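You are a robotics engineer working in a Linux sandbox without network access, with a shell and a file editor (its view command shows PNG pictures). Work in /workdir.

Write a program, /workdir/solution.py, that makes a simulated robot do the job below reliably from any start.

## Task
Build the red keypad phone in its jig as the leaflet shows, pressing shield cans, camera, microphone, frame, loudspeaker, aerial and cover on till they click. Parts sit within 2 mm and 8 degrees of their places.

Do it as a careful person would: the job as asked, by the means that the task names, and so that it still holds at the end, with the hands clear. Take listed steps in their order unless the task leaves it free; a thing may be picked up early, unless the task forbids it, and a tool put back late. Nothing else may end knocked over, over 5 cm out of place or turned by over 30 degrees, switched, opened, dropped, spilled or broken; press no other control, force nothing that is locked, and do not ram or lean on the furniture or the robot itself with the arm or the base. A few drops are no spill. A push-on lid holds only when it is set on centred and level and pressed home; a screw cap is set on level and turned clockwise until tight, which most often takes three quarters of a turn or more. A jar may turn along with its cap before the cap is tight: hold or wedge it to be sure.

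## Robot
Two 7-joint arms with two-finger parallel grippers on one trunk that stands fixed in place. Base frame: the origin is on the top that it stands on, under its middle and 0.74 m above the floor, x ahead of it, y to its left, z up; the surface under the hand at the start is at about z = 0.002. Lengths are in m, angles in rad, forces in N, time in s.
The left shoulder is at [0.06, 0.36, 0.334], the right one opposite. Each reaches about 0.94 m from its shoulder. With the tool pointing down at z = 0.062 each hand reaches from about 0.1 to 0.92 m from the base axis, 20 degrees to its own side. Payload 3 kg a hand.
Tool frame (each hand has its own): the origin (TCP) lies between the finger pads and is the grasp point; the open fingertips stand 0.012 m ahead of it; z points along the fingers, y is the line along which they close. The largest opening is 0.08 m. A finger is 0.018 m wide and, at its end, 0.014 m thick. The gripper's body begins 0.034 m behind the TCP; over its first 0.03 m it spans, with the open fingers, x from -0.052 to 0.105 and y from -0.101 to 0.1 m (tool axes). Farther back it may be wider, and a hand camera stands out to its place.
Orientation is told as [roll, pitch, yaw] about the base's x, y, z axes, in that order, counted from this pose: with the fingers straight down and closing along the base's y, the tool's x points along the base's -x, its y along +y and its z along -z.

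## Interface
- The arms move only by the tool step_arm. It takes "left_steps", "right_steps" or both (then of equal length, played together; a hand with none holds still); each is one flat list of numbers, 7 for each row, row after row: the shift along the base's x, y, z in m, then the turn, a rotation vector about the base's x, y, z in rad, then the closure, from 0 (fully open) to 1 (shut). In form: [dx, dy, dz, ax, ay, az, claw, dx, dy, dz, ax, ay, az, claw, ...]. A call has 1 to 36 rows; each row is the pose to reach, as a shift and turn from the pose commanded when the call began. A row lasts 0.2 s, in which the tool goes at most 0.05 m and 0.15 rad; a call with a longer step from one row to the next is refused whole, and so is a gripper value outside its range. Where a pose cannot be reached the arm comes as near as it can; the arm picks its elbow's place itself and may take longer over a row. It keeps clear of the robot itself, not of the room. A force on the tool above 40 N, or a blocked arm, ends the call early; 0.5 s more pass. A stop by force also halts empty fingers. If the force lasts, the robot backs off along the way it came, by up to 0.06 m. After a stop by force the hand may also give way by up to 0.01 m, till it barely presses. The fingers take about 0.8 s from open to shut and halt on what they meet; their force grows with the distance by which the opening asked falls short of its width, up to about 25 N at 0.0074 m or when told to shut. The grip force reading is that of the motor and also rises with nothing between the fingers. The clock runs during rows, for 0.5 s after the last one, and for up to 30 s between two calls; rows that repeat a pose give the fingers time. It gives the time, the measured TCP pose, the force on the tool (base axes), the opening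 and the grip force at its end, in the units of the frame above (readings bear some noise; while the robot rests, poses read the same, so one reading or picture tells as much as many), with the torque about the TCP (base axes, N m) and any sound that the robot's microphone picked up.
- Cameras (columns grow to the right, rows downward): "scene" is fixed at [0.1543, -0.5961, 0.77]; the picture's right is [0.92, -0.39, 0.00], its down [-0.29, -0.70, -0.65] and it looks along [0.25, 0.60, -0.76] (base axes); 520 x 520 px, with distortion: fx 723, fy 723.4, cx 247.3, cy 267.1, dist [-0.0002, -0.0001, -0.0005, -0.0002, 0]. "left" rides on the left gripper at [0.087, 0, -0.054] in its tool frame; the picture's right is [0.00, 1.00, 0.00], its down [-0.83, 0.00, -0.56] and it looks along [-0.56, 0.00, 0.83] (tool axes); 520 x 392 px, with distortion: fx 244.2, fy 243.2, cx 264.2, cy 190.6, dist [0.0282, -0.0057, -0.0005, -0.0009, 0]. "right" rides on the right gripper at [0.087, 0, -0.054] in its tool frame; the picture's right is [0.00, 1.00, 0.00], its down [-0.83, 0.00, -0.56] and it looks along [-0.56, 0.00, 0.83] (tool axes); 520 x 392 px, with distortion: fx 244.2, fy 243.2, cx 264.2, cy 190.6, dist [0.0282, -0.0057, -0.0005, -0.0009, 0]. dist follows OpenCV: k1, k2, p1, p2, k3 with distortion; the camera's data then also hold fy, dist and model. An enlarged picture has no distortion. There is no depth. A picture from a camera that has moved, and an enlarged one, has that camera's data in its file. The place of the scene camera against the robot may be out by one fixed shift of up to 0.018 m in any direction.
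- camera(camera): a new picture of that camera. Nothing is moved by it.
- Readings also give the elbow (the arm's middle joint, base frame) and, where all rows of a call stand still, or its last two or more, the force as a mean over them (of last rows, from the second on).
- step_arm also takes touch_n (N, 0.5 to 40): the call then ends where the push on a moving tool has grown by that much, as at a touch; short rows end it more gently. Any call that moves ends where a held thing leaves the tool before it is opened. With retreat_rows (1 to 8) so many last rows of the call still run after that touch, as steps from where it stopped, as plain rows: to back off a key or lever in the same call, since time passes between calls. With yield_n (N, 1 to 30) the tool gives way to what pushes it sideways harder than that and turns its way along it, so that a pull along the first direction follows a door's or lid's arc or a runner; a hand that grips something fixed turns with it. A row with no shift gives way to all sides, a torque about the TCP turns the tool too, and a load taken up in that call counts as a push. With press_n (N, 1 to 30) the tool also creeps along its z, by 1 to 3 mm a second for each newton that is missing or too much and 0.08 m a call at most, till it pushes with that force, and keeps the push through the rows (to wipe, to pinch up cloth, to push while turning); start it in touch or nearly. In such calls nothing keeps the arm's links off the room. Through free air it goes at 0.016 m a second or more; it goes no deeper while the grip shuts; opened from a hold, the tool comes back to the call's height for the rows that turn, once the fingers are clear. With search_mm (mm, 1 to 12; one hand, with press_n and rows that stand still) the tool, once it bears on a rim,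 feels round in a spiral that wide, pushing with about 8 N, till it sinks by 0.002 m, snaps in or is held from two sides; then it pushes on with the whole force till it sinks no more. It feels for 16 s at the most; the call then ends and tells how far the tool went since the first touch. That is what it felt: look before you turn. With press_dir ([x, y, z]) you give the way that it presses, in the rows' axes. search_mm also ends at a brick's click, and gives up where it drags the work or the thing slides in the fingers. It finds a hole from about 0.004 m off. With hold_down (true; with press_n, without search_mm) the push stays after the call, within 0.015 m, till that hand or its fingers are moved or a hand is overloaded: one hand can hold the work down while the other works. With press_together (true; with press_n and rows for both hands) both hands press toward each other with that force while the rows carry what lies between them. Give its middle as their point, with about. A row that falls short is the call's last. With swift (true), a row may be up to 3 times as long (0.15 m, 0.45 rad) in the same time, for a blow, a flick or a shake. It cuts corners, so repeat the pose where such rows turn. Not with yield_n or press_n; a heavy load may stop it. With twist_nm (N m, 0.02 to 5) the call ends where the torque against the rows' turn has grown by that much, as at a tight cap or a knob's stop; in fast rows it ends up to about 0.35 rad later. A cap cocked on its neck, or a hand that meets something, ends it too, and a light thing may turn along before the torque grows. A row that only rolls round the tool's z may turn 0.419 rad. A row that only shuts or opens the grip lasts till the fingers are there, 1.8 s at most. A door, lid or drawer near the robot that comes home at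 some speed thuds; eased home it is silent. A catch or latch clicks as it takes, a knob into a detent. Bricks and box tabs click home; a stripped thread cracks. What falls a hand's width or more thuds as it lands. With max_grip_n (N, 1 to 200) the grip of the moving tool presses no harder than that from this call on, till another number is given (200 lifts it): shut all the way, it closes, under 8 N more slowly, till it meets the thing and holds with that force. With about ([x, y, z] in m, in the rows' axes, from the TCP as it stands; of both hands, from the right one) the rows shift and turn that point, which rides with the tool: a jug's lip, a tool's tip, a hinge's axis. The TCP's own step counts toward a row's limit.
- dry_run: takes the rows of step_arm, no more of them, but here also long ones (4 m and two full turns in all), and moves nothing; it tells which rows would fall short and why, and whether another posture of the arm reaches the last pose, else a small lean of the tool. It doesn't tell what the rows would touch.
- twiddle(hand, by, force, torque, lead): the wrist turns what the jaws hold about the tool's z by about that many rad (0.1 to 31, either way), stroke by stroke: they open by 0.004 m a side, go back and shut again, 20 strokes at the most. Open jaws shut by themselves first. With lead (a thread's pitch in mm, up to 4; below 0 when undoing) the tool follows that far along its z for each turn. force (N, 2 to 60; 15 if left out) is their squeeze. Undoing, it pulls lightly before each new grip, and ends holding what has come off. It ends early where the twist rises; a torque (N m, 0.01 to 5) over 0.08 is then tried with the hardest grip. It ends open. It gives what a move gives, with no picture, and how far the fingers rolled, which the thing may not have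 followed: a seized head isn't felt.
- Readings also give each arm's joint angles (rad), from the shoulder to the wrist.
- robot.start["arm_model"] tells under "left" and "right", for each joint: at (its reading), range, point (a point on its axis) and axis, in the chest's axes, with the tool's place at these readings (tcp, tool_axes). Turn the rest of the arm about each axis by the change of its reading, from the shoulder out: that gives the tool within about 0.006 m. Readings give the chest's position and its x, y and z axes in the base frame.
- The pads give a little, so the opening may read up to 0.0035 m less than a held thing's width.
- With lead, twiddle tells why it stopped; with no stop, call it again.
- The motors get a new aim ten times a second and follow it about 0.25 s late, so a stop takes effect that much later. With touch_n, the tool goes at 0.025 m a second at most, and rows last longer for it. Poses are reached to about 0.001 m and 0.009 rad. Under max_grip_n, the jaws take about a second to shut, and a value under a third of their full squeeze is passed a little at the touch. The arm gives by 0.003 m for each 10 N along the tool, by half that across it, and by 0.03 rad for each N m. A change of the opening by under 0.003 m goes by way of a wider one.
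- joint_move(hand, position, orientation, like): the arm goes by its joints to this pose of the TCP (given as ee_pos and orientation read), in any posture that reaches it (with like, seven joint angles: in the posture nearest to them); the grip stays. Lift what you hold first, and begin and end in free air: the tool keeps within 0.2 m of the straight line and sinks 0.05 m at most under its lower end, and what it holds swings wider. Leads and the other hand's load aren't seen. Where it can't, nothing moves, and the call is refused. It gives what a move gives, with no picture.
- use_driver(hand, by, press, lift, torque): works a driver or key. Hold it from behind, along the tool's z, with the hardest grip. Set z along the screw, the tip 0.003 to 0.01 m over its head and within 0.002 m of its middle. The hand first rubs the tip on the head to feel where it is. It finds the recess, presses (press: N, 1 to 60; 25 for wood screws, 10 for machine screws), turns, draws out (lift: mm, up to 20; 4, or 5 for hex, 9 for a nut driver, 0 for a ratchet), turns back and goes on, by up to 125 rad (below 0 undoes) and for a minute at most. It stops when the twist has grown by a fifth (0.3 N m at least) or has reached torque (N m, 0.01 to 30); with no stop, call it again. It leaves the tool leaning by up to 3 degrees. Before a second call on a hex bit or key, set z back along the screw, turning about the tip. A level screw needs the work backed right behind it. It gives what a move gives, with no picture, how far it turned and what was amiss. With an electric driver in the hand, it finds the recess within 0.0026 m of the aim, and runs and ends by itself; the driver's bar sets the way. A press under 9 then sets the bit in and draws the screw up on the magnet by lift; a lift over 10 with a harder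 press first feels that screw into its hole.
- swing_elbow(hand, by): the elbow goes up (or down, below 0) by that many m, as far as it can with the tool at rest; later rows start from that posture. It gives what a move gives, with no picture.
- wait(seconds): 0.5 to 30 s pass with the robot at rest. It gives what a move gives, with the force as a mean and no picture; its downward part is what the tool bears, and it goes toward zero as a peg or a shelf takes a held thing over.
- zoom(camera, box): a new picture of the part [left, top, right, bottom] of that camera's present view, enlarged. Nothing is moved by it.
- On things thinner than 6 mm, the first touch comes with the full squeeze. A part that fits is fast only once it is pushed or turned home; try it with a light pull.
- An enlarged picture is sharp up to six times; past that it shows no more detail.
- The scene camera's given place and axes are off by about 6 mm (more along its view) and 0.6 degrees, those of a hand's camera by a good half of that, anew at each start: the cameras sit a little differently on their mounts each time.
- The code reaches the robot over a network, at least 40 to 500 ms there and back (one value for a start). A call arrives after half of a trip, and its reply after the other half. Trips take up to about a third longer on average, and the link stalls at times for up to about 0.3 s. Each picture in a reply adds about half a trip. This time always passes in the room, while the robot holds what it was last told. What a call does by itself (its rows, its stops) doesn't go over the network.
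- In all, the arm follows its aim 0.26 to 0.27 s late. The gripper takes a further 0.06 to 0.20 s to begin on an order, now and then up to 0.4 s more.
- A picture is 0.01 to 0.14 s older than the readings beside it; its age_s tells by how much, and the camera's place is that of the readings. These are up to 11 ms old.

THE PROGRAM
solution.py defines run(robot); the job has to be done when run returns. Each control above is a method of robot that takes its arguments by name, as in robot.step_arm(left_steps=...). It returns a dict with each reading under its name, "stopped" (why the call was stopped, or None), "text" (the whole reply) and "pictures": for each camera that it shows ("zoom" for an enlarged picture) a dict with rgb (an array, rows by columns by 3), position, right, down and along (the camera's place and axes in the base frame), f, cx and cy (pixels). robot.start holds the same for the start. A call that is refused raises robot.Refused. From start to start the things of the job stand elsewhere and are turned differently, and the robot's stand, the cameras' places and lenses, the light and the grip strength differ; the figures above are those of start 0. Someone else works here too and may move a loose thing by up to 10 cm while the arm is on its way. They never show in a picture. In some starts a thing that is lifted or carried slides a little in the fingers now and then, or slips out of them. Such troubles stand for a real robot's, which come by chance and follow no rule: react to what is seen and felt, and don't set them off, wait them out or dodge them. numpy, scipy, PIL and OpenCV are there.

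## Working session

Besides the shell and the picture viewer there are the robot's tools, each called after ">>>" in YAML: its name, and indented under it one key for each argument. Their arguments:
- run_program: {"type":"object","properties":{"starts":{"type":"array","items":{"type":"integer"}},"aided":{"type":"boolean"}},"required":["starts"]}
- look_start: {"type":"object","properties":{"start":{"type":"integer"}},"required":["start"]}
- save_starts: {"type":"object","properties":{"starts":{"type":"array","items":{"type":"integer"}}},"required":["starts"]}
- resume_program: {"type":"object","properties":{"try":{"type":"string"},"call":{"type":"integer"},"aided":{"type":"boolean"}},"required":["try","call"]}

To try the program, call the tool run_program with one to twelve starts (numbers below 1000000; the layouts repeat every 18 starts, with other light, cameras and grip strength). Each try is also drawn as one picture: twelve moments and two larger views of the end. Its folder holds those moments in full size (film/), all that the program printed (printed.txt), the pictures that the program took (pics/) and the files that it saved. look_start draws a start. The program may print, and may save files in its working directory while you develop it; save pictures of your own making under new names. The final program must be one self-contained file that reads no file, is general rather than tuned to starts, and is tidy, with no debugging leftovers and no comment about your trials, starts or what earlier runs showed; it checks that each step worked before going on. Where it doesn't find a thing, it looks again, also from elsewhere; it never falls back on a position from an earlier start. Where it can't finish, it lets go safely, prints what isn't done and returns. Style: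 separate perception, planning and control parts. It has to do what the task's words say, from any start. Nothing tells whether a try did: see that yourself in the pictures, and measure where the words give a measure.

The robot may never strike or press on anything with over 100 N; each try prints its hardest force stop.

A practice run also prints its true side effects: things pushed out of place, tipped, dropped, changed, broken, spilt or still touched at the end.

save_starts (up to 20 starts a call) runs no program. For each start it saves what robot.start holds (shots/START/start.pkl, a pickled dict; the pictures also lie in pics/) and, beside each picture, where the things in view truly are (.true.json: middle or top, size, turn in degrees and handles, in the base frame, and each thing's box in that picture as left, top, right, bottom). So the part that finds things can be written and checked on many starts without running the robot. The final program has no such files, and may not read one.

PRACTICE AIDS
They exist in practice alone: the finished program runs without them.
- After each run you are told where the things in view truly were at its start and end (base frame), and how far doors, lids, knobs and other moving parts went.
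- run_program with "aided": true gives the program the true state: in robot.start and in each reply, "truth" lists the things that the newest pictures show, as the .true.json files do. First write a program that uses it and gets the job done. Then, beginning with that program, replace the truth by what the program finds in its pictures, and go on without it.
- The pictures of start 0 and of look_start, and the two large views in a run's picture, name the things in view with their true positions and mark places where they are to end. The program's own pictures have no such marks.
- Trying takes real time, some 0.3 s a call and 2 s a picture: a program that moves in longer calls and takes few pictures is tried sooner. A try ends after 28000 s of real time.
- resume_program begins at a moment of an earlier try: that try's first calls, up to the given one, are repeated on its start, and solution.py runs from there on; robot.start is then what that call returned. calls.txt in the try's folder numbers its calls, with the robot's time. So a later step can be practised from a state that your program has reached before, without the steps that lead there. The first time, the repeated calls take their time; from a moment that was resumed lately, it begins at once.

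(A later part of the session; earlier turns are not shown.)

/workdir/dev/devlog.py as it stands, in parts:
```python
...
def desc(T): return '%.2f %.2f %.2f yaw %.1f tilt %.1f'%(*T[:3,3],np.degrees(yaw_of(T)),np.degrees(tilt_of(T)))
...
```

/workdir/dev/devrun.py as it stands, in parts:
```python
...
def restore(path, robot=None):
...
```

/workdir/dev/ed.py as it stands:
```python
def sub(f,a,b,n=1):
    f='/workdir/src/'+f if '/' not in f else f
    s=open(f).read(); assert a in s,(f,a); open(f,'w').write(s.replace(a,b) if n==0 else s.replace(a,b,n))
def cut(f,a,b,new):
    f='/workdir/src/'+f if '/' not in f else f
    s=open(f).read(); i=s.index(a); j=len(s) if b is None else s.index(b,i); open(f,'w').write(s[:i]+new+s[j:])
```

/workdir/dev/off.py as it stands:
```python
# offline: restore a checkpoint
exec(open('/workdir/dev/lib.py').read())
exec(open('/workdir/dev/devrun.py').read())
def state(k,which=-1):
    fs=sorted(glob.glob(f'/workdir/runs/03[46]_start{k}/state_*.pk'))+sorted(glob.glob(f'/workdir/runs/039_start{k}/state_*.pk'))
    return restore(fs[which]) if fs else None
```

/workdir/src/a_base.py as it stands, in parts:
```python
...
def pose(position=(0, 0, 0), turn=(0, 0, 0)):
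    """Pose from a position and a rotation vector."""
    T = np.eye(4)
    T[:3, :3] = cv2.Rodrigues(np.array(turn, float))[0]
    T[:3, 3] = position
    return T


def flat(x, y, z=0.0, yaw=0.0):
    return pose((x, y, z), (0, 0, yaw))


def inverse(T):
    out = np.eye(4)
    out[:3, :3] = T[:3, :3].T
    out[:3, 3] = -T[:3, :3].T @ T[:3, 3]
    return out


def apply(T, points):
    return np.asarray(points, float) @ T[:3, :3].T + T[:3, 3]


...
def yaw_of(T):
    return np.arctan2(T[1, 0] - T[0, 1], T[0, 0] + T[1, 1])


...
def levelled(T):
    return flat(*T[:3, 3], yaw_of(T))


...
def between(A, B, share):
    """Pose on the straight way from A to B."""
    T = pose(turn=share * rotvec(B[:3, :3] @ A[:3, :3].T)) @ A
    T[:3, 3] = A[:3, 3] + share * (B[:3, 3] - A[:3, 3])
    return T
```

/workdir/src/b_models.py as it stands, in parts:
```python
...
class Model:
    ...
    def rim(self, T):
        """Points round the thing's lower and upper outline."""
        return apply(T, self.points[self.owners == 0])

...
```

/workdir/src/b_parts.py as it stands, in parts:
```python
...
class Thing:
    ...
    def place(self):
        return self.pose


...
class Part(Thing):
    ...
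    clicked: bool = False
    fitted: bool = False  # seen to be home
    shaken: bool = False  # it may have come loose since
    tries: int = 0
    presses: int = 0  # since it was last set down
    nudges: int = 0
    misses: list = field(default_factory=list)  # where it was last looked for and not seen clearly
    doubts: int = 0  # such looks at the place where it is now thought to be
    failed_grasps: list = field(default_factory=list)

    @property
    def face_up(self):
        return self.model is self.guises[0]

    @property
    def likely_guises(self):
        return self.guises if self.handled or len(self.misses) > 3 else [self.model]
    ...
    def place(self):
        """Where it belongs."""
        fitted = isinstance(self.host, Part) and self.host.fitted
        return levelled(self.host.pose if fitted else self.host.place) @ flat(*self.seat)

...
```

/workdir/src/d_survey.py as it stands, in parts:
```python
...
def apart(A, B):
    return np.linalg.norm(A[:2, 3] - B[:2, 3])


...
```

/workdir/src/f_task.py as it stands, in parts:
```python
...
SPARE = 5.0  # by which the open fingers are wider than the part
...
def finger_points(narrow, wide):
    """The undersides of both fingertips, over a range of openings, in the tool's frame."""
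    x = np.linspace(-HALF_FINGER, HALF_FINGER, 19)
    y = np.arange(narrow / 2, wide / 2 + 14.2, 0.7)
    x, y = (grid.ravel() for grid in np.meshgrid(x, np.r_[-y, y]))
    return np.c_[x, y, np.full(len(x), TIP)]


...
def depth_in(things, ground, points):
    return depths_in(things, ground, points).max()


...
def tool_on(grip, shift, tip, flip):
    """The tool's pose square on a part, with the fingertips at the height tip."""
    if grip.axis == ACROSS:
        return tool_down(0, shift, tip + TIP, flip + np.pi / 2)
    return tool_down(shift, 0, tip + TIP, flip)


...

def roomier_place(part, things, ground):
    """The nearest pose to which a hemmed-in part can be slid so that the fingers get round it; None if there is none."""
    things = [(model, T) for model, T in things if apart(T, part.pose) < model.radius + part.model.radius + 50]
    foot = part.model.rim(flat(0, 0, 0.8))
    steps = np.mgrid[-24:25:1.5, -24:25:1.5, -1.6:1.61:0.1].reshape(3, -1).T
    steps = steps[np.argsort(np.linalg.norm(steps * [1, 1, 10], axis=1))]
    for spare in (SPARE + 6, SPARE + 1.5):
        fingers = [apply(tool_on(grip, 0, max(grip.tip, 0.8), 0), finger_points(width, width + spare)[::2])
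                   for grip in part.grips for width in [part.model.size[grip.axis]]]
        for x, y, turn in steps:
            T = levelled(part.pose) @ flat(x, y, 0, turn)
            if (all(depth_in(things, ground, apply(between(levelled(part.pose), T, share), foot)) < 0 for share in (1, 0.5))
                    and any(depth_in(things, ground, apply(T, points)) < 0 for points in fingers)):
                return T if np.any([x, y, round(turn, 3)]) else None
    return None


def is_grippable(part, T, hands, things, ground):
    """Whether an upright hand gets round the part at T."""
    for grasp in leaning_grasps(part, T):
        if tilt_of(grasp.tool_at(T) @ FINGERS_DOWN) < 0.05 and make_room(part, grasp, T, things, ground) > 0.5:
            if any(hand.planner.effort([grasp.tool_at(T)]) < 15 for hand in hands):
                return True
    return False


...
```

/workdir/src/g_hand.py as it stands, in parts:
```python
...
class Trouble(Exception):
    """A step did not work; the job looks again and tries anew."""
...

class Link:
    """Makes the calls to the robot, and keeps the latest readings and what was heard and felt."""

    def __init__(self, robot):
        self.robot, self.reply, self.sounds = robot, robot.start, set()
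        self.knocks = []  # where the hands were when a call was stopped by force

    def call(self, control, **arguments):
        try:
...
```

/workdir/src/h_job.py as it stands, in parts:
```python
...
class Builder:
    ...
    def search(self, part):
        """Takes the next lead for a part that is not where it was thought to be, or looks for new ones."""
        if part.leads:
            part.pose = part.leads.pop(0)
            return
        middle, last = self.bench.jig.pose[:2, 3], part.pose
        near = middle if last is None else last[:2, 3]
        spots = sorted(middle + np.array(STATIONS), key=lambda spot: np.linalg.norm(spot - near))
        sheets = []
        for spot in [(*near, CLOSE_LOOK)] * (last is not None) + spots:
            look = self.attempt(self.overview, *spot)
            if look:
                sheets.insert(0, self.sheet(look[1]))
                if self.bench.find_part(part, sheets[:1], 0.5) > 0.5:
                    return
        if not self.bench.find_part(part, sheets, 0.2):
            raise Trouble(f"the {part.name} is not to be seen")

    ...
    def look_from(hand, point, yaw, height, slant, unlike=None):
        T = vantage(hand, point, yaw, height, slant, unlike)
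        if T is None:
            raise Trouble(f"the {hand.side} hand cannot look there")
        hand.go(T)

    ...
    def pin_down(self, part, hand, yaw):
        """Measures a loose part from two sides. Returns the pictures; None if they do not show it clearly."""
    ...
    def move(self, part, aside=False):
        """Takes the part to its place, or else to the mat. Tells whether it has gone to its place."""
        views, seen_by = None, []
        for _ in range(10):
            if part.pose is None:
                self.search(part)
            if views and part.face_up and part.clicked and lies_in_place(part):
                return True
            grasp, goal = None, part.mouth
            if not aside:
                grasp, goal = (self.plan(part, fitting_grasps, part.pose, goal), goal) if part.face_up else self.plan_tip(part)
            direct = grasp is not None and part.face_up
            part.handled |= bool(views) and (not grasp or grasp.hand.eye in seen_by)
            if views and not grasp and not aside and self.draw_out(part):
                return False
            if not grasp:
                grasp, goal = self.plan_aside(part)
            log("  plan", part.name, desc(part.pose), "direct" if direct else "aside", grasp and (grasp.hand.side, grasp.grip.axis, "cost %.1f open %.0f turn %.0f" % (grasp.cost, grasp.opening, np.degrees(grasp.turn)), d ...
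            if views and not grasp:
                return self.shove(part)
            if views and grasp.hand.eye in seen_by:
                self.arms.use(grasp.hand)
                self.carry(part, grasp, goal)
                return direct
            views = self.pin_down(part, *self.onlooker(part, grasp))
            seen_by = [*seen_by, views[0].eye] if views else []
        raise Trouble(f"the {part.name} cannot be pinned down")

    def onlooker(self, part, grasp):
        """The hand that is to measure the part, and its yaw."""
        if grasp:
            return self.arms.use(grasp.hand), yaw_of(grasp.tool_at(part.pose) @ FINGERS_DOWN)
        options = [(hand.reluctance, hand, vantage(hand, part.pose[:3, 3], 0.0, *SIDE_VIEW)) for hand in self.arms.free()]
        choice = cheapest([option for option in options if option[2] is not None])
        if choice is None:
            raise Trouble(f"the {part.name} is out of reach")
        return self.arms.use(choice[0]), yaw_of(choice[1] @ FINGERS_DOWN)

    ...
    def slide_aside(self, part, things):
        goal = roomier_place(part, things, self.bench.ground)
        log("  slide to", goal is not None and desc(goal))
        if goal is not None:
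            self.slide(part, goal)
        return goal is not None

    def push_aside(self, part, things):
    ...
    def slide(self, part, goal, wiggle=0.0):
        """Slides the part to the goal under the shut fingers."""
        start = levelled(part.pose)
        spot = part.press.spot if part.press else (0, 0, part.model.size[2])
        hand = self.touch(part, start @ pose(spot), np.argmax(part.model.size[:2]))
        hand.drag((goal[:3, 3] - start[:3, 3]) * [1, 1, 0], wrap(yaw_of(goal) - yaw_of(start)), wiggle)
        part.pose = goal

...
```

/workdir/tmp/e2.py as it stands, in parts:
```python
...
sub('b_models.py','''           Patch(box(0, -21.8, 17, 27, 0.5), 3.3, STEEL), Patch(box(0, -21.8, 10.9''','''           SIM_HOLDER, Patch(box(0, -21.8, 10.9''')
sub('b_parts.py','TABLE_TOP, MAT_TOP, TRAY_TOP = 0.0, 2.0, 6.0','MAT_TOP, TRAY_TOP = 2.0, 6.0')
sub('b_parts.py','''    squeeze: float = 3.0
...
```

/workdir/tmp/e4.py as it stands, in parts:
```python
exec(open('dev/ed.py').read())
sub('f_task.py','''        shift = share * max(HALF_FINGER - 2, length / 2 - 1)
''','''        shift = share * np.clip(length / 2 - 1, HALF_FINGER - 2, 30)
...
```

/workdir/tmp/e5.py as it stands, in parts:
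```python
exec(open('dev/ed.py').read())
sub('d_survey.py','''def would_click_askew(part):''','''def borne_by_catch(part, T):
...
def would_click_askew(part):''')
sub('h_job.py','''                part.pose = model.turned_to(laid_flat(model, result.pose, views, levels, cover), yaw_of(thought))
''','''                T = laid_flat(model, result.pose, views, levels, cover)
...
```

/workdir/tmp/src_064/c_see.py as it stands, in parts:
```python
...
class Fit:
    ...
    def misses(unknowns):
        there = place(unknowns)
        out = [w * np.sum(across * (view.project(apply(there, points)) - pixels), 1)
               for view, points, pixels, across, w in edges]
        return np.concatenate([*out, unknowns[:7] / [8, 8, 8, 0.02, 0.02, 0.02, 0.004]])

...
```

```bash
cd /workdir && grep -n "large shield can" runs/067_start29/printed.txt | head -40; awk '/== large shield can/{c++} c>=2 && c<=4' runs/067_start29/printed.txt | cut -c1-220 | head -70; sed -n '/def frame_model/,/^def /p' src/b_models.py
```

```text
5:  plan large shield can 359.50 56.74 2.00 yaw -107.6 tilt 0.0 aside None
8:  plan large shield can 357.46 60.24 11.45 yaw -108.0 tilt 0.0 aside ('left', 0, 'cost 2.3 open 30 turn 0', '0.00 0.00 12.60 yaw -90.0 tilt 0.0')
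10:the large shield can has moved
13:  plan large shield can 357.46 60.24 11.45 yaw -108.0 tilt 0.0 aside ('left', 0, 'cost 2.3 open 30 turn 0', '0.00 0.00 12.60 yaw 90.0 tilt 0.0')
18:  plan large shield can 357.12 59.92 11.45 yaw -108.1 tilt 0.0 aside ('left', 0, 'cost 2.3 open 30 turn 0', '0.00 0.00 12.60 yaw 90.0 tilt 0.0')
80:  plan large shield can 344.88 110.04 2.55 yaw -90.4 tilt 0.0 aside ('right', 0, 'cost 4.0 open 29 turn 180', '0.00 -5.00 12.80 yaw 90.0 tilt 0.0')
86:  plan large shield can 349.22 108.24 2.00 yaw -97.9 tilt 0.0 aside ('right', 0, 'cost 2.4 open 30 turn 0', '0.00 0.00 12.60 yaw 90.0 tilt 0.0')
203:== large shield can clock 781.0
204: -- try large shield can true [495  95   3] yaw 90.0 tilt 0 call 637 real 587
205:  plan large shield can 495.26 95.18 1.98 yaw -90.4 tilt 0.0 direct ('left', 0, 'cost 4.6 open 29 turn 180', '0.00 0.00 12.80 yaw -90.0 tilt 0.0')
210:  plan large shield can 495.33 94.93 2.00 yaw -90.3 tilt 0.0 direct ('left', 0, 'cost 4.6 open 29 turn 180', '0.00 0.00 12.80 yaw -90.0 tilt 0.0')
213:HARNESS drop large shield can at -44.93 112.87 3.80 yaw 96.7 tilt 0.0
214:== large shield can clock 807.9
215: -- try large shield can true [429  65   7] yaw 7.0 tilt 0 call 658 real 604
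216:  plan large shield can 393.69 50.17 11.45 yaw -173.1 tilt 0.0 direct ('left', 1, 'cost 1.4 open 25 turn 0', '0.00 0.00 12.80 yaw 0.0 tilt 0.0')
221:  plan large shield can 393.69 50.17 11.45 yaw -173.1 tilt 0.0 direct ('left', 1, 'cost 1.4 open 25 turn 0', '0.00 0.00 12.80 yaw 0.0 tilt 0.0')
226:  plan large shield can 429.66 64.79 2.00 yaw -173.5 tilt 0.0 aside None
232:  plan large shield can 428.87 64.56 5.80 yaw -173.3 tilt 0.0 aside None
236:== large shield can clock 876.2
237: -- try large shield can true [424  78   7] yaw 7.0 tilt 0 call 693 real 670
238:  plan large shield can 424.13 79.11 5.80 yaw -173.3 tilt 0.0 direct ('left', 1, 'cost 4.4 open 22 turn 0', '0.00 0.00 12.80 yaw 0.0 tilt 0.0')
244:  plan large shield can 424.47 77.69 5.80 yaw -173.3 tilt 0.0 aside None
248:== large shield can clock 919.6
249: -- try large shield can true [422  92   7] yaw 7.0 tilt 0 call 708 real 713
250:  plan large shield can 422.56 94.08 5.80 yaw -173.3 tilt 0.0 direct ('left', 1, 'cost 1.4 open 25 turn 0', '0.00 0.00 12.80 yaw 0.0 tilt 0.0')
256:  plan large shield can 422.00 92.56 5.80 yaw -173.1 tilt 0.0 aside None
260:== large shield can clock 963.3
261: -- try large shield can true [420 107   7] yaw 7.0 tilt 0 call 723 real 756
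262:  plan large shield can 420.20 107.45 5.80 yaw -173.1 tilt 0.0 direct ('left', 1, 'cost 1.3 open 25 turn 0', '0.00 0.00 12.80 yaw 0.0 tilt 0.0')
268:  plan large shield can 420.42 107.41 5.80 yaw -173.0 tilt 0.0 aside None
272:== large shield can clock 1001.5
273: -- try large shield can true [419 121   7] yaw 7.0 tilt 0 call 738 real 787
274:  plan large shield can 418.60 122.30 5.80 yaw -173.0 tilt 0.0 direct ('left', 1, 'cost 1.4 open 25 turn 0', '0.00 0.00 12.80 yaw 0.0 tilt 0.0')
280:  plan large shield can 418.76 120.71 5.80 yaw -173.2 tilt 0.0 aside None
284:== large shield can clock 1040.1
285: -- try large shield can true [417 133   7] yaw 7.0 tilt 0 call 753 real 821
286:  plan large shield can 417.16 134.12 5.80 yaw -173.2 tilt 0.0 direct ('left', 1, 'cost 1.4 open 25 turn 0', '0.00 0.00 12.80 yaw 0.0 tilt 0.0')
292:  plan large shield can 416.78 133.04 5.80 yaw -173.1 tilt 0.0 aside None
296:== large shield can clock 1079.3
297: -- try large shield can true [415 145   7] yaw 7.0 tilt 0 call 768 real 854
== large shield can clock 807.9
 -- try large shield can true [429  65   7] yaw 7.0 tilt 0 call 658 real 604
  plan large shield can 393.69 50.17 11.45 yaw -173.1 tilt 0.0 direct ('left', 1, 'cost 1.4 open 25 turn 0', '0.00 0.00 12.80 yaw 0.0 tilt 0.0')
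   steep 0.13 18.43 -8.10 -0.00 yaw -7.4 tilt 0.0
    guise 0 0.14 sup 0.36 like 0.95 marks 0.25 corner 0.62 E 0.06 cred 1.0 387.60 54.26 5.59 yaw 90.4 tilt 28.4 sunk
    guise 1 0.18 sup 0.38 like 0.91 marks 0.35 corner 0.84 E 0.00 cred 0.0 356.61 55.54 18.08 yaw 179.9 tilt 9.5 
   found guise 0 387.60 54.26 5.59 yaw 90.4 tilt 28.4 sup 0.36 like 0.95 | true [429  65   7] yaw 7.0 tilt 0
  plan large shield can 393.69 50.17 11.45 yaw -173.1 tilt 0.0 direct ('left', 1, 'cost 1.4 open 25 turn 0', '0.00 0.00 12.80 yaw 0.0 tilt 0.0')
   steep 0.16 18.61 -9.19 0.00 yaw -7.1 tilt 0.0
    guise 0 0.16 sup 0.31 like 0.87 marks 0.09 corner 0.93 E 0.06 cred 1.0 354.86 54.95 2.31 yaw 179.8 tilt 17.6 sunk
    guise 1 0.24 sup 0.43 like 0.94 marks 0.35 corner 0.77 E 0.00 cred 0.0 384.79 56.41 7.07 yaw -176.8 tilt 21.8 sunk
   found guise 0 354.86 54.95 2.31 yaw 179.8 tilt 17.6 sup 0.31 like 0.87 | true [429  65   7] yaw 7.0 tilt 0
  plan large shield can 429.66 64.79 2.00 yaw -173.5 tilt 0.0 aside None
   steep 0.55 1.39 0.75 0.00 yaw 0.7 tilt 0.0
   neighbour inner frame 0.21 0.44 1.04 -0.00 yaw -0.2 tilt 0.0
    guise 0 0.55 sup 0.80 like 1.00 marks 0.84 corner 1.00 E 0.80 cred 1.0 428.67 64.34 5.59 yaw -173.3 tilt 0.7 
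    guise 1 0.50 sup 0.77 like 1.00 marks 0.35 corner 1.00 E 0.46 cred 0.8 428.72 64.31 5.38 yaw -173.2 tilt 0.7 
   found guise 0 428.67 64.34 5.59 yaw -173.3 tilt 0.7 sup 0.80 like 1.00 | true [429  65   7] yaw 7.0 tilt 0
  plan large shield can 428.87 64.56 5.80 yaw -173.3 tilt 0.0 aside None
  slide to 424.13 79.11 5.80 yaw -173.3 tilt 0.0
    touch z 8.20 F 2.9
    drag z 8.00 F 1.7
== large shield can clock 876.2
 -- try large shield can true [424  78   7] yaw 7.0 tilt 0 call 693 real 670
  plan large shield can 424.13 79.11 5.80 yaw -173.3 tilt 0.0 direct ('left', 1, 'cost 4.4 open 22 turn 0', '0.00 0.00 12.80 yaw 0.0 tilt 0.0')
   steep 0.83 -0.25 1.48 0.00 yaw -0.1 tilt 0.0
   neighbour inner frame 0.45 -0.98 13.67 -0.00 yaw -0.2 tilt 0.0
    guise 0 0.83 sup 0.90 like 0.99 marks 0.93 corner 0.99 E 1.15 cred 1.0 424.65 77.69 6.06 yaw -173.3 tilt 0.6 
    guise 1 0.85 sup 0.89 like 0.99 marks 0.35 corner 0.99 E 0.68 cred 0.8 424.71 77.70 5.94 yaw -173.3 tilt 0.7 
   found guise 0 424.65 77.69 6.06 yaw -173.3 tilt 0.6 sup 0.90 like 0.99 | true [424  78   7] yaw 7.0 tilt 0
  plan large shield can 424.47 77.69 5.80 yaw -173.3 tilt 0.0 aside None
  slide to 422.56 94.08 5.80 yaw -173.3 tilt 0.0
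    touch z 8.10 F 2.7
    drag z 8.20 F 2.6
== large shield can clock 919.6
 -- try large shield can true [422  92   7] yaw 7.0 tilt 0 call 708 real 713
  plan large shield can 422.56 94.08 5.80 yaw -173.3 tilt 0.0 direct ('left', 1, 'cost 1.4 open 25 turn 0', '0.00 0.00 12.80 yaw 0.0 tilt 0.0')
   steep 0.82 0.80 1.78 0.00 yaw 0.1 tilt 0.0
   neighbour inner frame 0.46 -0.28 13.93 -0.00 yaw -0.1 tilt 0.0
    guise 0 0.83 sup 0.81 like 0.99 marks 0.84 corner 0.99 E 0.97 cred 1.0 421.99 92.40 5.79 yaw -173.3 tilt 0.6 
    guise 1 0.86 sup 0.80 like 0.99 marks 0.35 corner 0.99 E 0.62 cred 0.8 422.07 92.44 5.70 yaw -173.3 tilt 0.9 
   found guise 0 421.99 92.40 5.79 yaw -173.3 tilt 0.6 sup 0.81 like 0.99 | true [422  92   7] yaw 7.0 tilt 0
  plan large shield can 422.00 92.56 5.80 yaw -173.1 tilt 0.0 aside None
  slide to 420.20 107.45 5.80 yaw -173.1 tilt 0.0
    touch z 8.10 F 1.8
    drag z 8.10 F 2.6
def frame_model():
    rims = [(box(-15.4, 52.4, 10, 16, 2), box(-15.4, 52.4, 7.8, 13.8, 1), 6.3),
            (box(15, 54, 13, 12, 2), box(15, 54, 10.8, 9.8, 1), 6.3),
            (disc(-8, 26, 27.1), disc(-8, 26, 24.6), 6.4), (disc(14.7, 20, 12.9), disc(14.7, 20, 10.8), 5.5),
            (box(0, -19.1, 43.2, 58.2, 2.5), box(0, -19.1, 40.8, 55.8, 1), 6.4),
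            (box(0, -54.7, 42.8, 12, 2), box(0, -54.7, 40.8, 9.9, 1), 5.5)]
    return Model(
        [Patch(box(0, 0, 50, 124, 3), 6.3, BLACK, foot=0.1), Patch(box(0, 0, 47.4, 121.6, 2), 3.8, BLACK, lip=6.9)]
        + [patch for outer, inner, top in rims for patch in pocket(outer, inner, top, 3.8, BLACK, BLACK)]
        + [Patch(box(0, 50, 12, 12), 3.8), Patch(box(0, -22, 16, 26.1), 3.8),
           Patch(np.array([(8.1, -12.6), (12.1, -9), (8.1, -9)]), 3.85, WHITE)]
        + [Patch(box(x, 6.9, 1.9, 3.8), 4, GOLD) for x in (-15, -11.5, -8)])


def aerial_model():
```

```bash
cd /workdir && cat dev/devrun.py | head -60; cat > tmp/t40.py <<'E'
exec(open('dev/off.py').read())
for c in (693,708,723,738):
    b=restore(f'runs/067_start29/state_{c}.pk')
    P={p.name:p for p in b.bench.parts}
    can,fr=P['large shield can'],P['inner frame']
    print(c,desc(can.pose),'|',desc(fr.pose),'|',desc(inverse(fr.pose)@can.pose))
E
python tmp/t40.py; ls runs/067_start29 | head -50; ls runs/067_start29/pics | wc -l
```

```text
# ---- dev only: checkpoints and resuming ----
import copy, zlib
RESUME = None
_calls = [0]
_call = Link.call
def _counted(self, control, **a):
    r = _call(self, control, **a); _calls[0] += 1
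    if r.get('heard'): log('      heard', r['heard'], 'at call', _calls[0], control)
    if r.get('stopped'): log('      stopped', r['stopped'], 'at call', _calls[0], control)
    for t in r.get('truth') or []: TRUTH[t['name']] = t
    return r
TRUTH = {}
_TN = {'torch': 'torch module', 'SIM card': 'sim card', 'battery': 'phone battery', 'camera': 'phone camera', 'loudspeaker': 'round loudspeaker'}
def truth_of(part):
    t = TRUTH.get(_TN.get(part.name, part.name))
    return t and 'true %s yaw %s tilt %s' % (np.round(np.array(t['centre']) * 1000).astype(int), t['yaw'], t['tilt'])
Link.call = _counted
_install = Builder.install
def _save(b):
    things = [b.bench.jig, *b.bench.trays, *b.bench.parts]
    g = b.bench.ground
    st = dict(calls=_calls[0], start={k: v for k, v in b.start.items() if k != 'pictures'}, sounds=b.link.sounds,
              reply={k: v for k, v in b.link.reply.items() if k != 'pictures'},
              things={t.name: {k: v for k, v in vars(t).items() if k in ('pose', 'leads', 'fitted', 'failed_grasps', 'placed', 'clicked', 'presses', 'doubts', 'nudges', 'misses', 'hauled', 'shaken', 'tries', 'handled')} for t in things},
              guise={t.name: [g is t.model for g in t.guises].index(True) for t in b.bench.parts},
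              stands=[([t.name for t in b.bench.parts if any(g is m for g in t.guises)][0], T) for m, T in b.bench.stands],
              ground=(g.blue, g.green, g.blue_mat, g.green_mat), room=(b.room.far_wall, b.room.left_wall, b.room.heights.astype('f4')),
              hands=[dict(eye=vars(h.eye), other=h.planner.other, asked_opening=h.asked_opening, reluctance=h.reluctance, unfit=h in b.arms.unfit) for h in b.arms.hands])
    open('state_%04d.pk' % _calls[0], 'wb').write(zlib.compress(pickle.dumps(st), 1))
def _saving(self, part):
    _save(self); log(' -- try', part.name, truth_of(part), 'call', _calls[0], 'real %.0f' % (time.time() - _t0))
    return _install(self, part)
Builder.install = _saving
_init = Builder.__init__
def _keeping(self, robot):
    _init(self, robot); self.start = robot.start
Builder.__init__ = _keeping
_t0 = time.time()
def restore(path, robot=None):
    st = pickle.loads(zlib.decompress(open(path, 'rb').read()))
    class R: start = dict(st['start'], pictures={'scene': {'position': [.1543, -.5961, .77]}})
    b = Builder(R); b.link.robot = robot; b.link.reply = st['reply']; b.link.sounds = set() if isinstance(st['sounds'], list) else st['sounds']; _calls[0] = st['calls']
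    things = {t.name: t for t in [b.bench.jig, *b.bench.trays, *b.bench.parts]}
    for n, d in st['things'].items(): vars(things[n]).update(d)
    for p in b.bench.parts:
        if isinstance(p.misses, int): p.misses = []; p.handled = p.tries > 1
    for n, i in st.get('guise', {}).items(): things[n].model = things[n].guises[i]
    b.bench.stands = [(things[n].guises[0], T) for n, T in st['stands']]
    g = b.bench.ground = Ground([]) if False else Ground.__new__(Ground)
    g.points = np.dstack([np.moveaxis(np.indices(g.SHAPE), 0, -1) * g.CELL + g.CORNER, np.full(g.SHAPE, MAT_TOP)])
    g.blue, g.green, g.blue_mat, g.green_mat = st['ground']; b.room.furnish(*st['room'])
    for h, d in zip(b.arms.hands, st['hands']):
        vars(h.eye).update(d['eye']); h.planner.other = d['other']; h.asked_opening = d['asked_opening']; h.reluctance = d['reluctance']
        if d['unfit']: b.arms.unfit.append(h)
    b.arms.choose_parking(b.bench.jig.pose[:2, 3]); b.arms.working = min(b.arms.hands, key=lambda h: h.reluctance)
    for p in b.bench.parts: p.clicked, p.placed = p.clicked or p.fitted, p.placed or p.fitted
    return b
_run = run
def run(robot):
001_calibration_right.pkl
002_calibration_left.pkl
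003_steep_large_shield_can.pkl
004_found_large_shield_can.pkl
005_moved_large_shield_can.pkl
006_found_large_shield_can.pkl
007_held_large_shield_can.pkl
008_held_large_shield_can.pkl
009_found_front_shell.pkl
010_held_front_shell.pkl
011_steep_front_shell.pkl
012_found_front_shell.pkl
013_found_front_shell.pkl
014_held_front_shell.pkl
015_held_front_shell.pkl
016_set_front_shell.pkl
017_found_earpiece.pkl
018_held_earpiece.pkl
019_held_earpiece.pkl
020_set_earpiece.pkl
021_found_display.pkl
022_found_large_shield_can.pkl
023_held_large_shield_can.pkl
024_held_large_shield_can.pkl
025_found_display.pkl
026_held_display.pkl
027_held_display.pkl
028_set_display.pkl
029_found_keypad.pkl
030_found_keypad.pkl
031_held_keypad.pkl
032_held_keypad.pkl
033_set_keypad.pkl
034_found_circuit_board.pkl
035_held_circuit_board.pkl
036_steep_circuit_board.pkl
037_found_circuit_board.pkl
038_found_circuit_board.pkl
039_held_circuit_board.pkl
040_held_circuit_board.pkl
041_found_circuit_board.pkl
042_held_circuit_board.pkl
043_held_circuit_board.pkl
044_set_circuit_board.pkl
045_found_small_shield_can.pkl
046_held_small_shield_can.pkl
047_held_small_shield_can.pkl
048_set_small_shield_can.pkl
049_set_small_shield_can.pkl
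050_found_large_shield_can.pkl
542Traceback (most recent call last):
  File "/workdir/tmp/t40.py", line 3, in <module>
    b=restore(f'runs/067_start29/state_{c}.pk')
  File "<string>", line 41, in restore
FileNotFoundError: [Errno 2] No such file or directory: 'runs/067_start29/state_693.pk'
```

```bash
cd /workdir && sed -i 's/state_{c}.pk/state_{c:04d}.pk/' tmp/t40.py; python tmp/t40.py; ls runs/067_start29 | sed -n 51,70p; grep -n "slide to" -A6 runs/06[45]_start*/printed.txt runs/059_start*/printed.txt runs/060_start*/printed.txt | grep -E "slide to|neighbour inner" | head -30
```

```text
693 424.13 79.11 5.80 yaw -173.3 tilt 0.0 | 426.59 99.84 2.00 yaw 8.2 tilt 0.0 | -5.40 -20.17 3.80 yaw 178.5 tilt 0.0
708 422.56 94.08 5.80 yaw -173.3 tilt 0.0 | 423.66 113.23 2.00 yaw 8.0 tilt 0.0 | -3.77 -18.81 3.80 yaw 178.6 tilt 0.0
723 420.20 107.45 5.80 yaw -173.1 tilt 0.0 | 421.43 126.99 2.00 yaw 7.9 tilt 0.0 | -3.91 -19.18 3.80 yaw 179.0 tilt 0.0
738 418.60 122.30 5.80 yaw -173.0 tilt 0.0 | 419.63 141.64 2.00 yaw 8.1 tilt 0.0 | -3.73 -19.01 3.80 yaw 178.9 tilt 0.0
051_steep_large_shield_can.pkl
052_found_large_shield_can.pkl
053_steep_large_shield_can.pkl
054_found_large_shield_can.pkl
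055_found_large_shield_can.pkl
056_found_large_shield_can.pkl
057_found_large_shield_can.pkl
058_found_large_shield_can.pkl
059_found_large_shield_can.pkl
060_found_large_shield_can.pkl
061_found_large_shield_can.pkl
062_found_large_shield_can.pkl
063_found_large_shield_can.pkl
064_found_large_shield_can.pkl
065_found_large_shield_can.pkl
066_found_large_shield_can.pkl
067_found_large_shield_can.pkl
068_found_large_shield_can.pkl
069_found_large_shield_can.pkl
calls.txt
runs/065_start52/printed.txt:90:  slide to False
runs/065_start52/printed.txt:101:  slide to False
runs/065_start52/printed.txt:112:  slide to False
runs/065_start52/printed.txt:123:  slide to False
runs/065_start52/printed.txt:134:  slide to False
runs/065_start52/printed.txt:145:  slide to False
runs/065_start52/printed.txt:156:  slide to False
runs/065_start52/printed.txt:167:  slide to False
runs/065_start52/printed.txt:178:  slide to False
runs/065_start52/printed.txt:189:  slide to False
runs/065_start52/printed.txt:200:  slide to False
runs/065_start52/printed.txt:211:  slide to False
runs/065_start52/printed.txt:222:  slide to False
runs/065_start57/printed.txt:109:  slide to 469.33 86.15 5.80 yaw -173.6 tilt 0.0
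runs/065_start57/printed.txt:121:  slide to 468.30 85.38 5.80 yaw -155.8 tilt 0.0
runs/065_start57/printed.txt:192:  slide to False
```

```bash
cd /workdir && sed -n 98,140p runs/065_start57/printed.txt | cut -c1-200; sed -n 180,200p runs/065_start57/printed.txt | cut -c1-200; grep -l "slide to [0-9]" runs/*/printed.txt
```

```text
    press z 21.00 F 0.3
   host circuit board -0.11 -0.11 15.00 yaw -0.0 tilt 0.0
   host front shell -0.22 -0.09 10.00 yaw 0.0 tilt 0.0 sup 0.81 vis 0.40
   RESULT small shield can [ 0.04  0.18 -0.03] [-0.01 -0.54  0.03] misfit 0.18 0.04 sup 0.95 like 1.00 marks 0.99 | None
== large shield can clock 517.6
 -- try large shield can None call 369 real 514
  plan large shield can 472.91 96.08 2.00 yaw -104.9 tilt 0.0 aside None
   steep 0.69 1.64 1.33 0.00 yaw 0.1 tilt 0.0
   neighbour inner frame 0.60 0.13 -0.10 0.00 yaw 0.1 tilt 0.0
   found guise 0 473.03 94.31 5.88 yaw -104.6 tilt 0.6 sup 0.91 like 1.00 | None
  plan large shield can 473.10 94.46 5.80 yaw -104.9 tilt 0.0 aside None
  slide to 469.33 86.15 5.80 yaw -173.6 tilt 0.0
    touch z 8.00 F 0.8
    drag z 8.10 F 2.8
== large shield can clock 552.1
 -- try large shield can None call 382 real 552
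  plan large shield can 469.33 86.15 5.80 yaw -173.6 tilt 0.0 direct ('left', 1, 'cost 1.4 open 25 turn 180', '0.00 0.00 12.80 yaw 0.0 tilt 0.0')
   steep 0.86 -4.59 -2.12 0.00 yaw 40.9 tilt 0.0
   neighbour inner frame 0.56 0.25 -0.60 0.00 yaw -0.5 tilt 0.0
    guise 0 0.86 sup 0.91 like 1.00 marks 0.99 corner 1.00 E 1.25 cred 1.0 473.71 88.76 5.56 yaw -132.8 tilt 0.5 
    guise 1 0.83 sup 0.89 like 1.00 marks 0.35 corner 1.00 E 0.69 cred 0.8 473.61 88.76 5.46 yaw -132.8 tilt 0.6 
   found guise 0 473.71 88.76 5.56 yaw -132.8 tilt 0.5 sup 0.91 like 1.00 | None
  plan large shield can 473.48 88.76 5.80 yaw -132.9 tilt 0.0 aside None
  slide to 468.30 85.38 5.80 yaw -155.8 tilt 0.0
    touch z 8.30 F 3.1
    drag z 8.10 F 2.8
== large shield can clock 587.9
 -- try large shield can None call 397 real 593
  plan large shield can 468.30 85.38 5.80 yaw -155.8 tilt 0.0 direct ('left', 1, 'cost 4.4 open 22 turn 180', '0.00 0.00 12.80 yaw 0.0 tilt 0.0')
   steep 0.88 -0.28 -0.72 0.00 yaw 5.1 tilt 0.0
   neighbour inner frame 0.57 -4.02 -1.66 -0.00 yaw -1.3 tilt 0.0
    guise 0 0.88 sup 0.93 like 1.00 marks 0.98 corner 1.00 E 1.30 cred 1.0 468.24 86.18 5.76 yaw -150.8 tilt 0.2 
    guise 1 0.82 sup 0.91 like 1.00 marks 0.35 corner 1.00 E 0.70 cred 0.8 468.21 86.18 5.60 yaw -150.8 tilt 0.3 
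   found guise 0 468.24 86.18 5.76 yaw -150.8 tilt 0.2 sup 0.93 like 1.00 | None
  plan large shield can 468.16 86.22 5.80 yaw -150.8 tilt 0.0 aside ('left', 1, 'cost 12.7 open 26 turn 0', '5.32 0.00 14.48 yaw 0.0 tilt 15.0')
   before grip [0.16 0.45 0.08] sup 0.96 F -0.1
   held [0.07 0.13 0.23] [0.3  0.21 0.23] sup 0.91 w 19.70
    low 3 floor 40
   held [0.   0.03 0.03] [0.14 0.2  0.23] sup 0.94 w 19.70
   release at [0.   0.   0.48] F 0.0
== large shield can clock 637.1
 -- try large shield can None call 434 real 633
  plan large shield can 435.01 4.78 2.65 yaw 0.1 tilt 0.0 direct ('left', 1, 'cost 1.4 open 25 turn 0', '0.00 0.00 12.80 yaw 0.0 tilt 0.0')
   steep 0.75 0.70 1.14 0.12 yaw -0.3 tilt 5.3
    guise 0 0.76 sup 0.66 like 0.81 marks 0.57 corner 0.98 E 0.49 cred 1.0 262.86 5.50 17.78 yaw -82.6 tilt 5.5 
    guise 1 0.30 sup 0.70 like 0.61 marks 0.35 corner 0.98 E 0.00 cred 0.8 262.80 5.49 17.66 yaw -82.8 tilt 5.4 
    guise 2 0.18 sup 0.55 like 0.67 marks 0.35 corner 0.45 E 0.00 cred 0.8 263.67 8.78 15.21 yaw -29.7 tilt 6.6 
   found guise 0 262.86 5.50 17.78 yaw -82.6 tilt 5.5 sup 0.66 like 0.81 | None
  plan microphone 261.48 6.14 17.70 yaw -80.8 tilt 5.3 aside None
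   steep 0.76 0.01 0.72 0.06 yaw -0.2 tilt 5.3
    guise 0 0.76 sup 0.69 like 0.82 marks 0.60 corner 0.98 E 0.54 cred 1.0 262.24 6.36 17.49 yaw -81.5 tilt 2.1 
    guise 1 0.30 sup 0.74 like 0.61 marks 0.35 corner 0.98 E 0.00 cred 0.8 262.25 6.33 17.32 yaw -81.6 tilt 1.9 
    guise 2 0.23 sup 0.61 like 0.96 marks 0.35 corner 0.76 E 0.00 cred 0.8 261.99 3.60 17.48 yaw 14.2 tilt 44.6 
   found guise 0 262.24 6.36 17.49 yaw -81.5 tilt 2.1 sup 0.69 like 0.82 | None
  plan microphone 262.24 5.81 18.00 yaw -82.2 tilt 0.0 aside None
  slide to False
  push None None
there is no way to grip the microphone
== microphone clock 797.5
 -- try microphone None call 564 real 807
  plan microphone 262.24 5.81 18.00 yaw -82.2 tilt 0.0 aside None
   steep 0.77 0.20 0.37 -0.00 yaw 1.3 tilt 0.0
    guise 0 0.77 sup 0.69 like 0.87 marks 0.75 corner 0.98 E 0.65 cred 1.0 262.32 5.59 19.76 yaw -81.0 tilt 3.4 
    guise 1 0.32 sup 0.68 like 0.61 marks 0.35 corner 0.98 E 0.00 cred 0.8 262.75 5.54 17.61 yaw -80.8 tilt 4.5 
runs/040_start3/printed.txt
runs/041_start5/printed.txt
runs/041_start6/printed.txt
runs/045_start11/printed.txt
runs/045_start4/printed.txt
runs/055_start21/printed.txt
runs/057_start39/printed.txt
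runs/062_start17/printed.txt
runs/065_start57/printed.txt
runs/067_start26/printed.txt
runs/067_start29/printed.txt
```

```bash
cd /workdir && cp -r src tmp/src_067 && cat > tmp/e1.py <<'E'
exec(open('dev/ed.py').read())
sub('g_hand.py','''class Link:''','''class OutOfSight(Trouble):
    """No camera gets to where it could see a place."""


class Link:''')
sub('h_job.py','''            raise Trouble(f"the {hand.side} hand cannot look there")''','''            raise OutOfSight(f"the {hand.side} hand cannot look there")''')
sub('h_job.py','''            raise Trouble(f"the {part.name} is out of reach")''','''            raise OutOfSight(f"the {part.name} is out of reach")''')
sub('h_job.py','''            views = self.pin_down(part, *self.onlooker(part, grasp))
            seen_by''','''            try:
                views = self.pin_down(part, *self.onlooker(part, grasp))
            except OutOfSight:
                views, part.misses = None, [*part.misses, part.pose]
                self.search(part)
            seen_by''')
sub('h_job.py','''        middle, last = self.bench.jig.pose[:2, 3], part.pose
''','''        middle, last = self.bench.jig.pose[:2, 3], part.misses[0] if part.misses else part.pose
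''')
sub('h_job.py','''        if goal is not None:
            self.slide(part, goal)
        return''','''        if goal is not None:
            part.slides.append(step_to(part.pose, goal))
            self.slide(part, goal)
        return''')
sub('b_parts.py','''    failed_grasps: list''','''    slides: list = field(default_factory=list)  # the steps by which it has been slid
    failed_grasps: list''')
cut('f_task.py','def roomier_place','def is_grippable','''def step_to(start, goal):
    """The level shift and the turn from one pose to the other, in the first one's frame."""
    T = inverse(levelled(start)) @ goal
    return np.array([*T[:2, 3], yaw_of(T)])


def roomier_place(part, things, ground):
    """The nearest pose to which a hemmed-in part can be slid so that the fingers get round it; None if there is none.

    A part that has to be slid again may be caught on an edge, so steps that have been tried are left out.
    """
    things = [(model, T) for model, T in things if apart(T, part.pose) < model.radius + part.model.radius + 50]
    start, foot = levelled(part.pose), part.model.rim(flat(0, 0, 0.8))
    steps = np.mgrid[-24:25:1.5, -24:25:1.5, -1.6:1.61:0.1].reshape(3, -1).T
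    for tried in part.slides:
        steps = steps[np.linalg.norm((steps - tried) * [1, 1, 10], axis=1) > np.linalg.norm(tried * [1, 1, 10]) / 3]
    steps = steps[np.argsort(np.linalg.norm(steps * [1, 1, 10], axis=1))]

    def is_clear(T, points):
        return depth_in(things, ground, apply(T, points)) < 0

    for spare in (SPARE + 6, SPARE + 1.5):
        fingers = [apply(tool_on(grip, 0, max(grip.tip, 0.8), 0), finger_points(width, width + spare)[::2])
                   for grip in part.grips for width in [part.model.size[grip.axis]]]
        for x, y, turn in steps:
            T = start @ flat(x, y, 0, turn)
            if (is_clear(T, foot) and any(is_clear(T, points) for points in fingers)
                    and all(is_clear(between(start, T, share), foot) for share in np.linspace(0.2, 0.9, 8))):
                return T if np.any([x, y, round(turn, 3)]) else None
    return None


''')
E
python tmp/e1.py; cat dev/ed.py; sed -n 1,30p src/e_kin.py; sed -i "s/'shaken', 'tries', 'handled')/'shaken', 'tries', 'handled', 'slides')/" dev/devrun.py; cat dev/x2.py; sed -n '/^def run/,$p' dev/devrun.py
```

```text
def sub(f,a,b,n=1):
    f='/workdir/src/'+f if '/' not in f else f
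    s=open(f).read(); assert a in s,(f,a); open(f,'w').write(s.replace(a,b) if n==0 else s.replace(a,b,n))
def cut(f,a,b,new):
    f='/workdir/src/'+f if '/' not in f else f
    s=open(f).read(); i=s.index(a); j=len(s) if b is None else s.index(b,i); open(f,'w').write(s[:i]+new+s[j:])
# ======================================================================================
# Planning: arm kinematics
# ======================================================================================


def turn_about(axis, angle):
    """Rotation matrices (n, 3, 3) about unit axes (n, 3) by angles (n)."""
    K = np.cross(np.eye(3), axis[..., None, :])
    s, c = np.sin(angle)[..., None, None], np.cos(angle)[..., None, None]
    return np.eye(3) + s * K + (1 - c) * (K @ K)


def angle_about(axis, a, b):
    """Angle about the axis that takes a to b; both stand square to it."""
    return np.arctan2(np.sum(axis * np.cross(a, b), -1), np.sum(a * b, -1))


class Kinematics:
    """Forward and closed-form inverse kinematics of one arm, from the robot's arm model."""

    def __init__(self, model, chest):
        self.at = np.array(model["at"])
        self.limits = np.array(model["range"])
        self.axes = unit(np.array(model["axis"]))
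        self.points = apply(chest, 1000 * np.array(model["point"]))
        self.axes = self.axes @ chest[:3, :3].T
        self.tool = np.eye(4)
        self.tool[:3, :3] = Rotation.from_matrix(np.array(model["tool_axes"]).T).as_matrix()
        self.tool[:3, 3] = 1000 * np.array(model["tcp"])
        self.tool = chest @ self.tool
def run(robot):
    b = restore(RESUME, robot); p = b.bench.loose()[0]
    for _ in range(9):
        p.tries += 1
        b.attempt(b.install, p)
        if p.fitted: break
    log(truth_of(p))
    b.finish()
def run(robot):
    if not RESUME: return _run(robot)
    b = restore(RESUME, robot); b.build(); b.finish()
```

```bash
cd /workdir && sed -n 30,95p src/e_kin.py; cat > tmp/t41.py <<'E'
exec(open('dev/off.py').read())
b=restore('runs/067_start29/state_0708.pk')
P={p.name:p for p in b.bench.parts}
can,fr=P['large shield can'],P['inner frame']
fr.pose=fr.pose@flat(0,14,0)
print(desc(inverse(fr.pose)@can.pose))
for i in range(6):
    t=time.time()
    g=roomier_place(can,b.bench.things(but=[can]),b.bench.ground)
    if g is None: print(None); break
    print(desc(inverse(fr.pose)@g), step_to(can.pose,g), time.time()-t)
    can.slides.append(step_to(can.pose,g))
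E
python tmp/t41.py
```

```text
        self.tool = chest @ self.tool
        shoulder, upper, elbow, wrist, _, flange = self.points[1:]
        self.shoulder = shoulder
        self.upper_arm, self.forearm = np.linalg.norm(elbow - shoulder), np.linalg.norm(wrist - elbow)
        along = self.tool[:3, 2]
        self.wrist_back = (self.tool[:3, 3] - wrist) @ along
        aside = self.tool[:3, 3] - wrist - self.wrist_back * along
        self.wrist_aside = np.linalg.norm(aside)
        upper_axis = unit(upper - shoulder)
        fore_axis = self.axes[4] * np.sign(self.axes[4] @ (elbow - wrist))
        self.upper_offset = np.arccos(upper_axis @ unit(elbow - shoulder))
        self.fore_offset = np.arccos(fore_axis @ unit(elbow - wrist))
        plane = np.cross(fore_axis, shoulder - wrist)
        natural = [upper_axis, plane, fore_axis, np.cross(along, aside), along]
        self.signs = [np.sign(a @ b) for a, b in zip(self.axes[2:], natural)]

    def forward(self, q):
        """Joint points (n, 7, 3), joint axes (n, 7, 3) and tool poses (n, 4, 4) for angles (n, 7)."""
        q = np.atleast_2d(q)
        R, t = np.tile(np.eye(3), (len(q), 1, 1)), np.zeros((len(q), 3))
        points, axes = [], []
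        for i in range(7):
            points.append(R @ self.points[i] + t)
            axes.append(R @ self.axes[i])
            R = turn_about(axes[i], q[:, i] - self.at[i]) @ R
            t = points[i] - R @ self.points[i]
        tools = np.tile(np.eye(4), (len(q), 1, 1))
        tools[:, :3, :3], tools[:, :3, 3] = R @ self.tool[:3, :3], R @ self.tool[:3, 3] + t
        return np.stack(points, 1), np.stack(axes, 1), tools

    def postures(self, T, steps=120):
        """All joint angles (n, 7) within the limits that reach T, sampled round the tool's axis."""
        phi = np.tile(np.linspace(0, 2 * np.pi, steps, endpoint=False), 4)[:, None]
        branch = np.tile(np.repeat([1.0, -1.0], steps), 2)[:, None]
        flip = np.repeat([1.0, -1.0], 2 * steps)[:, None]
        along = np.broadcast_to(T[:3, 2], (len(phi), 3))
        aside = np.cos(phi) * T[:3, 0] + np.sin(phi) * T[:3, 1]
        wrist = T[:3, 3] - self.wrist_back * along - self.wrist_aside * aside
        span = np.linalg.norm(self.shoulder - wrist, axis=1, keepdims=True)
        back = (self.shoulder - wrist) / span
        a, b = self.upper_arm, self.forearm
        with np.errstate(invalid="ignore"):
            at_wrist = np.arccos((b * b + span**2 - a * a) / (2 * b * span)) + self.fore_offset
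            at_shoulder = np.arccos((a * a + span**2 - b * b) / (2 * a * span)) + self.upper_offset
            u, v = np.sum(back * aside, 1, keepdims=True), np.sum(back * along, 1, keepdims=True)
            lean = np.arctan2(v, u) + branch * np.arccos(np.cos(at_wrist) / np.hypot(u, v))
        fore = np.cos(lean) * aside + np.sin(lean) * along
        plane = unit(np.cross(fore, back))
        upper = -np.cos(at_shoulder) * back + np.sin(at_shoulder) * np.cross(back, plane)
        wanted = [s * w for s, w in zip(self.signs, [upper, plane, fore, np.cross(along, aside), along])]
        wanted = [flip * unit(np.cross(self.axes[0], upper))] + wanted + [T[:3, 0]]
        held = list(self.axes[1:]) + [self.tool[:3, 0]]
        R, q = np.tile(np.eye(3), (len(phi), 1, 1)), np.zeros((len(phi), 7))
        for i in range(7):
            axis = R @ self.axes[i]
            angle = angle_about(axis, R @ held[i], wanted[i])
            R = turn_about(axis, angle) @ R
            middle = self.limits[i].mean()
            q[:, i] = middle + wrap(self.at[i] + angle - middle)
        return q[self.joint_room(q) > 0]

    def joint_room(self, q):
        """How far the joint nearest to a limit stands from it."""
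        return np.minimum(q - self.limits[:, 0], self.limits[:, 1] - q).min(-1)


-3.77 -32.81 3.80 yaw 178.6 tilt 0.0
-3.44 -19.31 3.80 yaw 178.6 tilt 0.0 [  0.  -13.5   0. ] 7.558396816253662
1.05 -19.42 3.80 yaw 178.6 tilt 0.0 [ -4.5 -13.5   0. ] 8.376161336898804
-7.94 -19.21 3.80 yaw -175.6 tilt 0.0 [  4.5 -13.5   0.1] 7.393319606781006
7.05 -19.57 3.80 yaw 178.6 tilt 0.0 [-10.5 -13.5   0. ] 8.038496017456055
None
```

```bash
cd /workdir && python - <<'E'
exec(open('dev/ed.py').read())
sub('e_kin.py','''        shoulder, upper, elbow, wrist, _, flange = self.points[1:]
''','''        shoulder, upper, elbow, wrist = self.points[1:5]
''')
E
R=runs/067_start29/state_0693.pk dev/build.sh dev/x2.py
```

```text
(no output)
```

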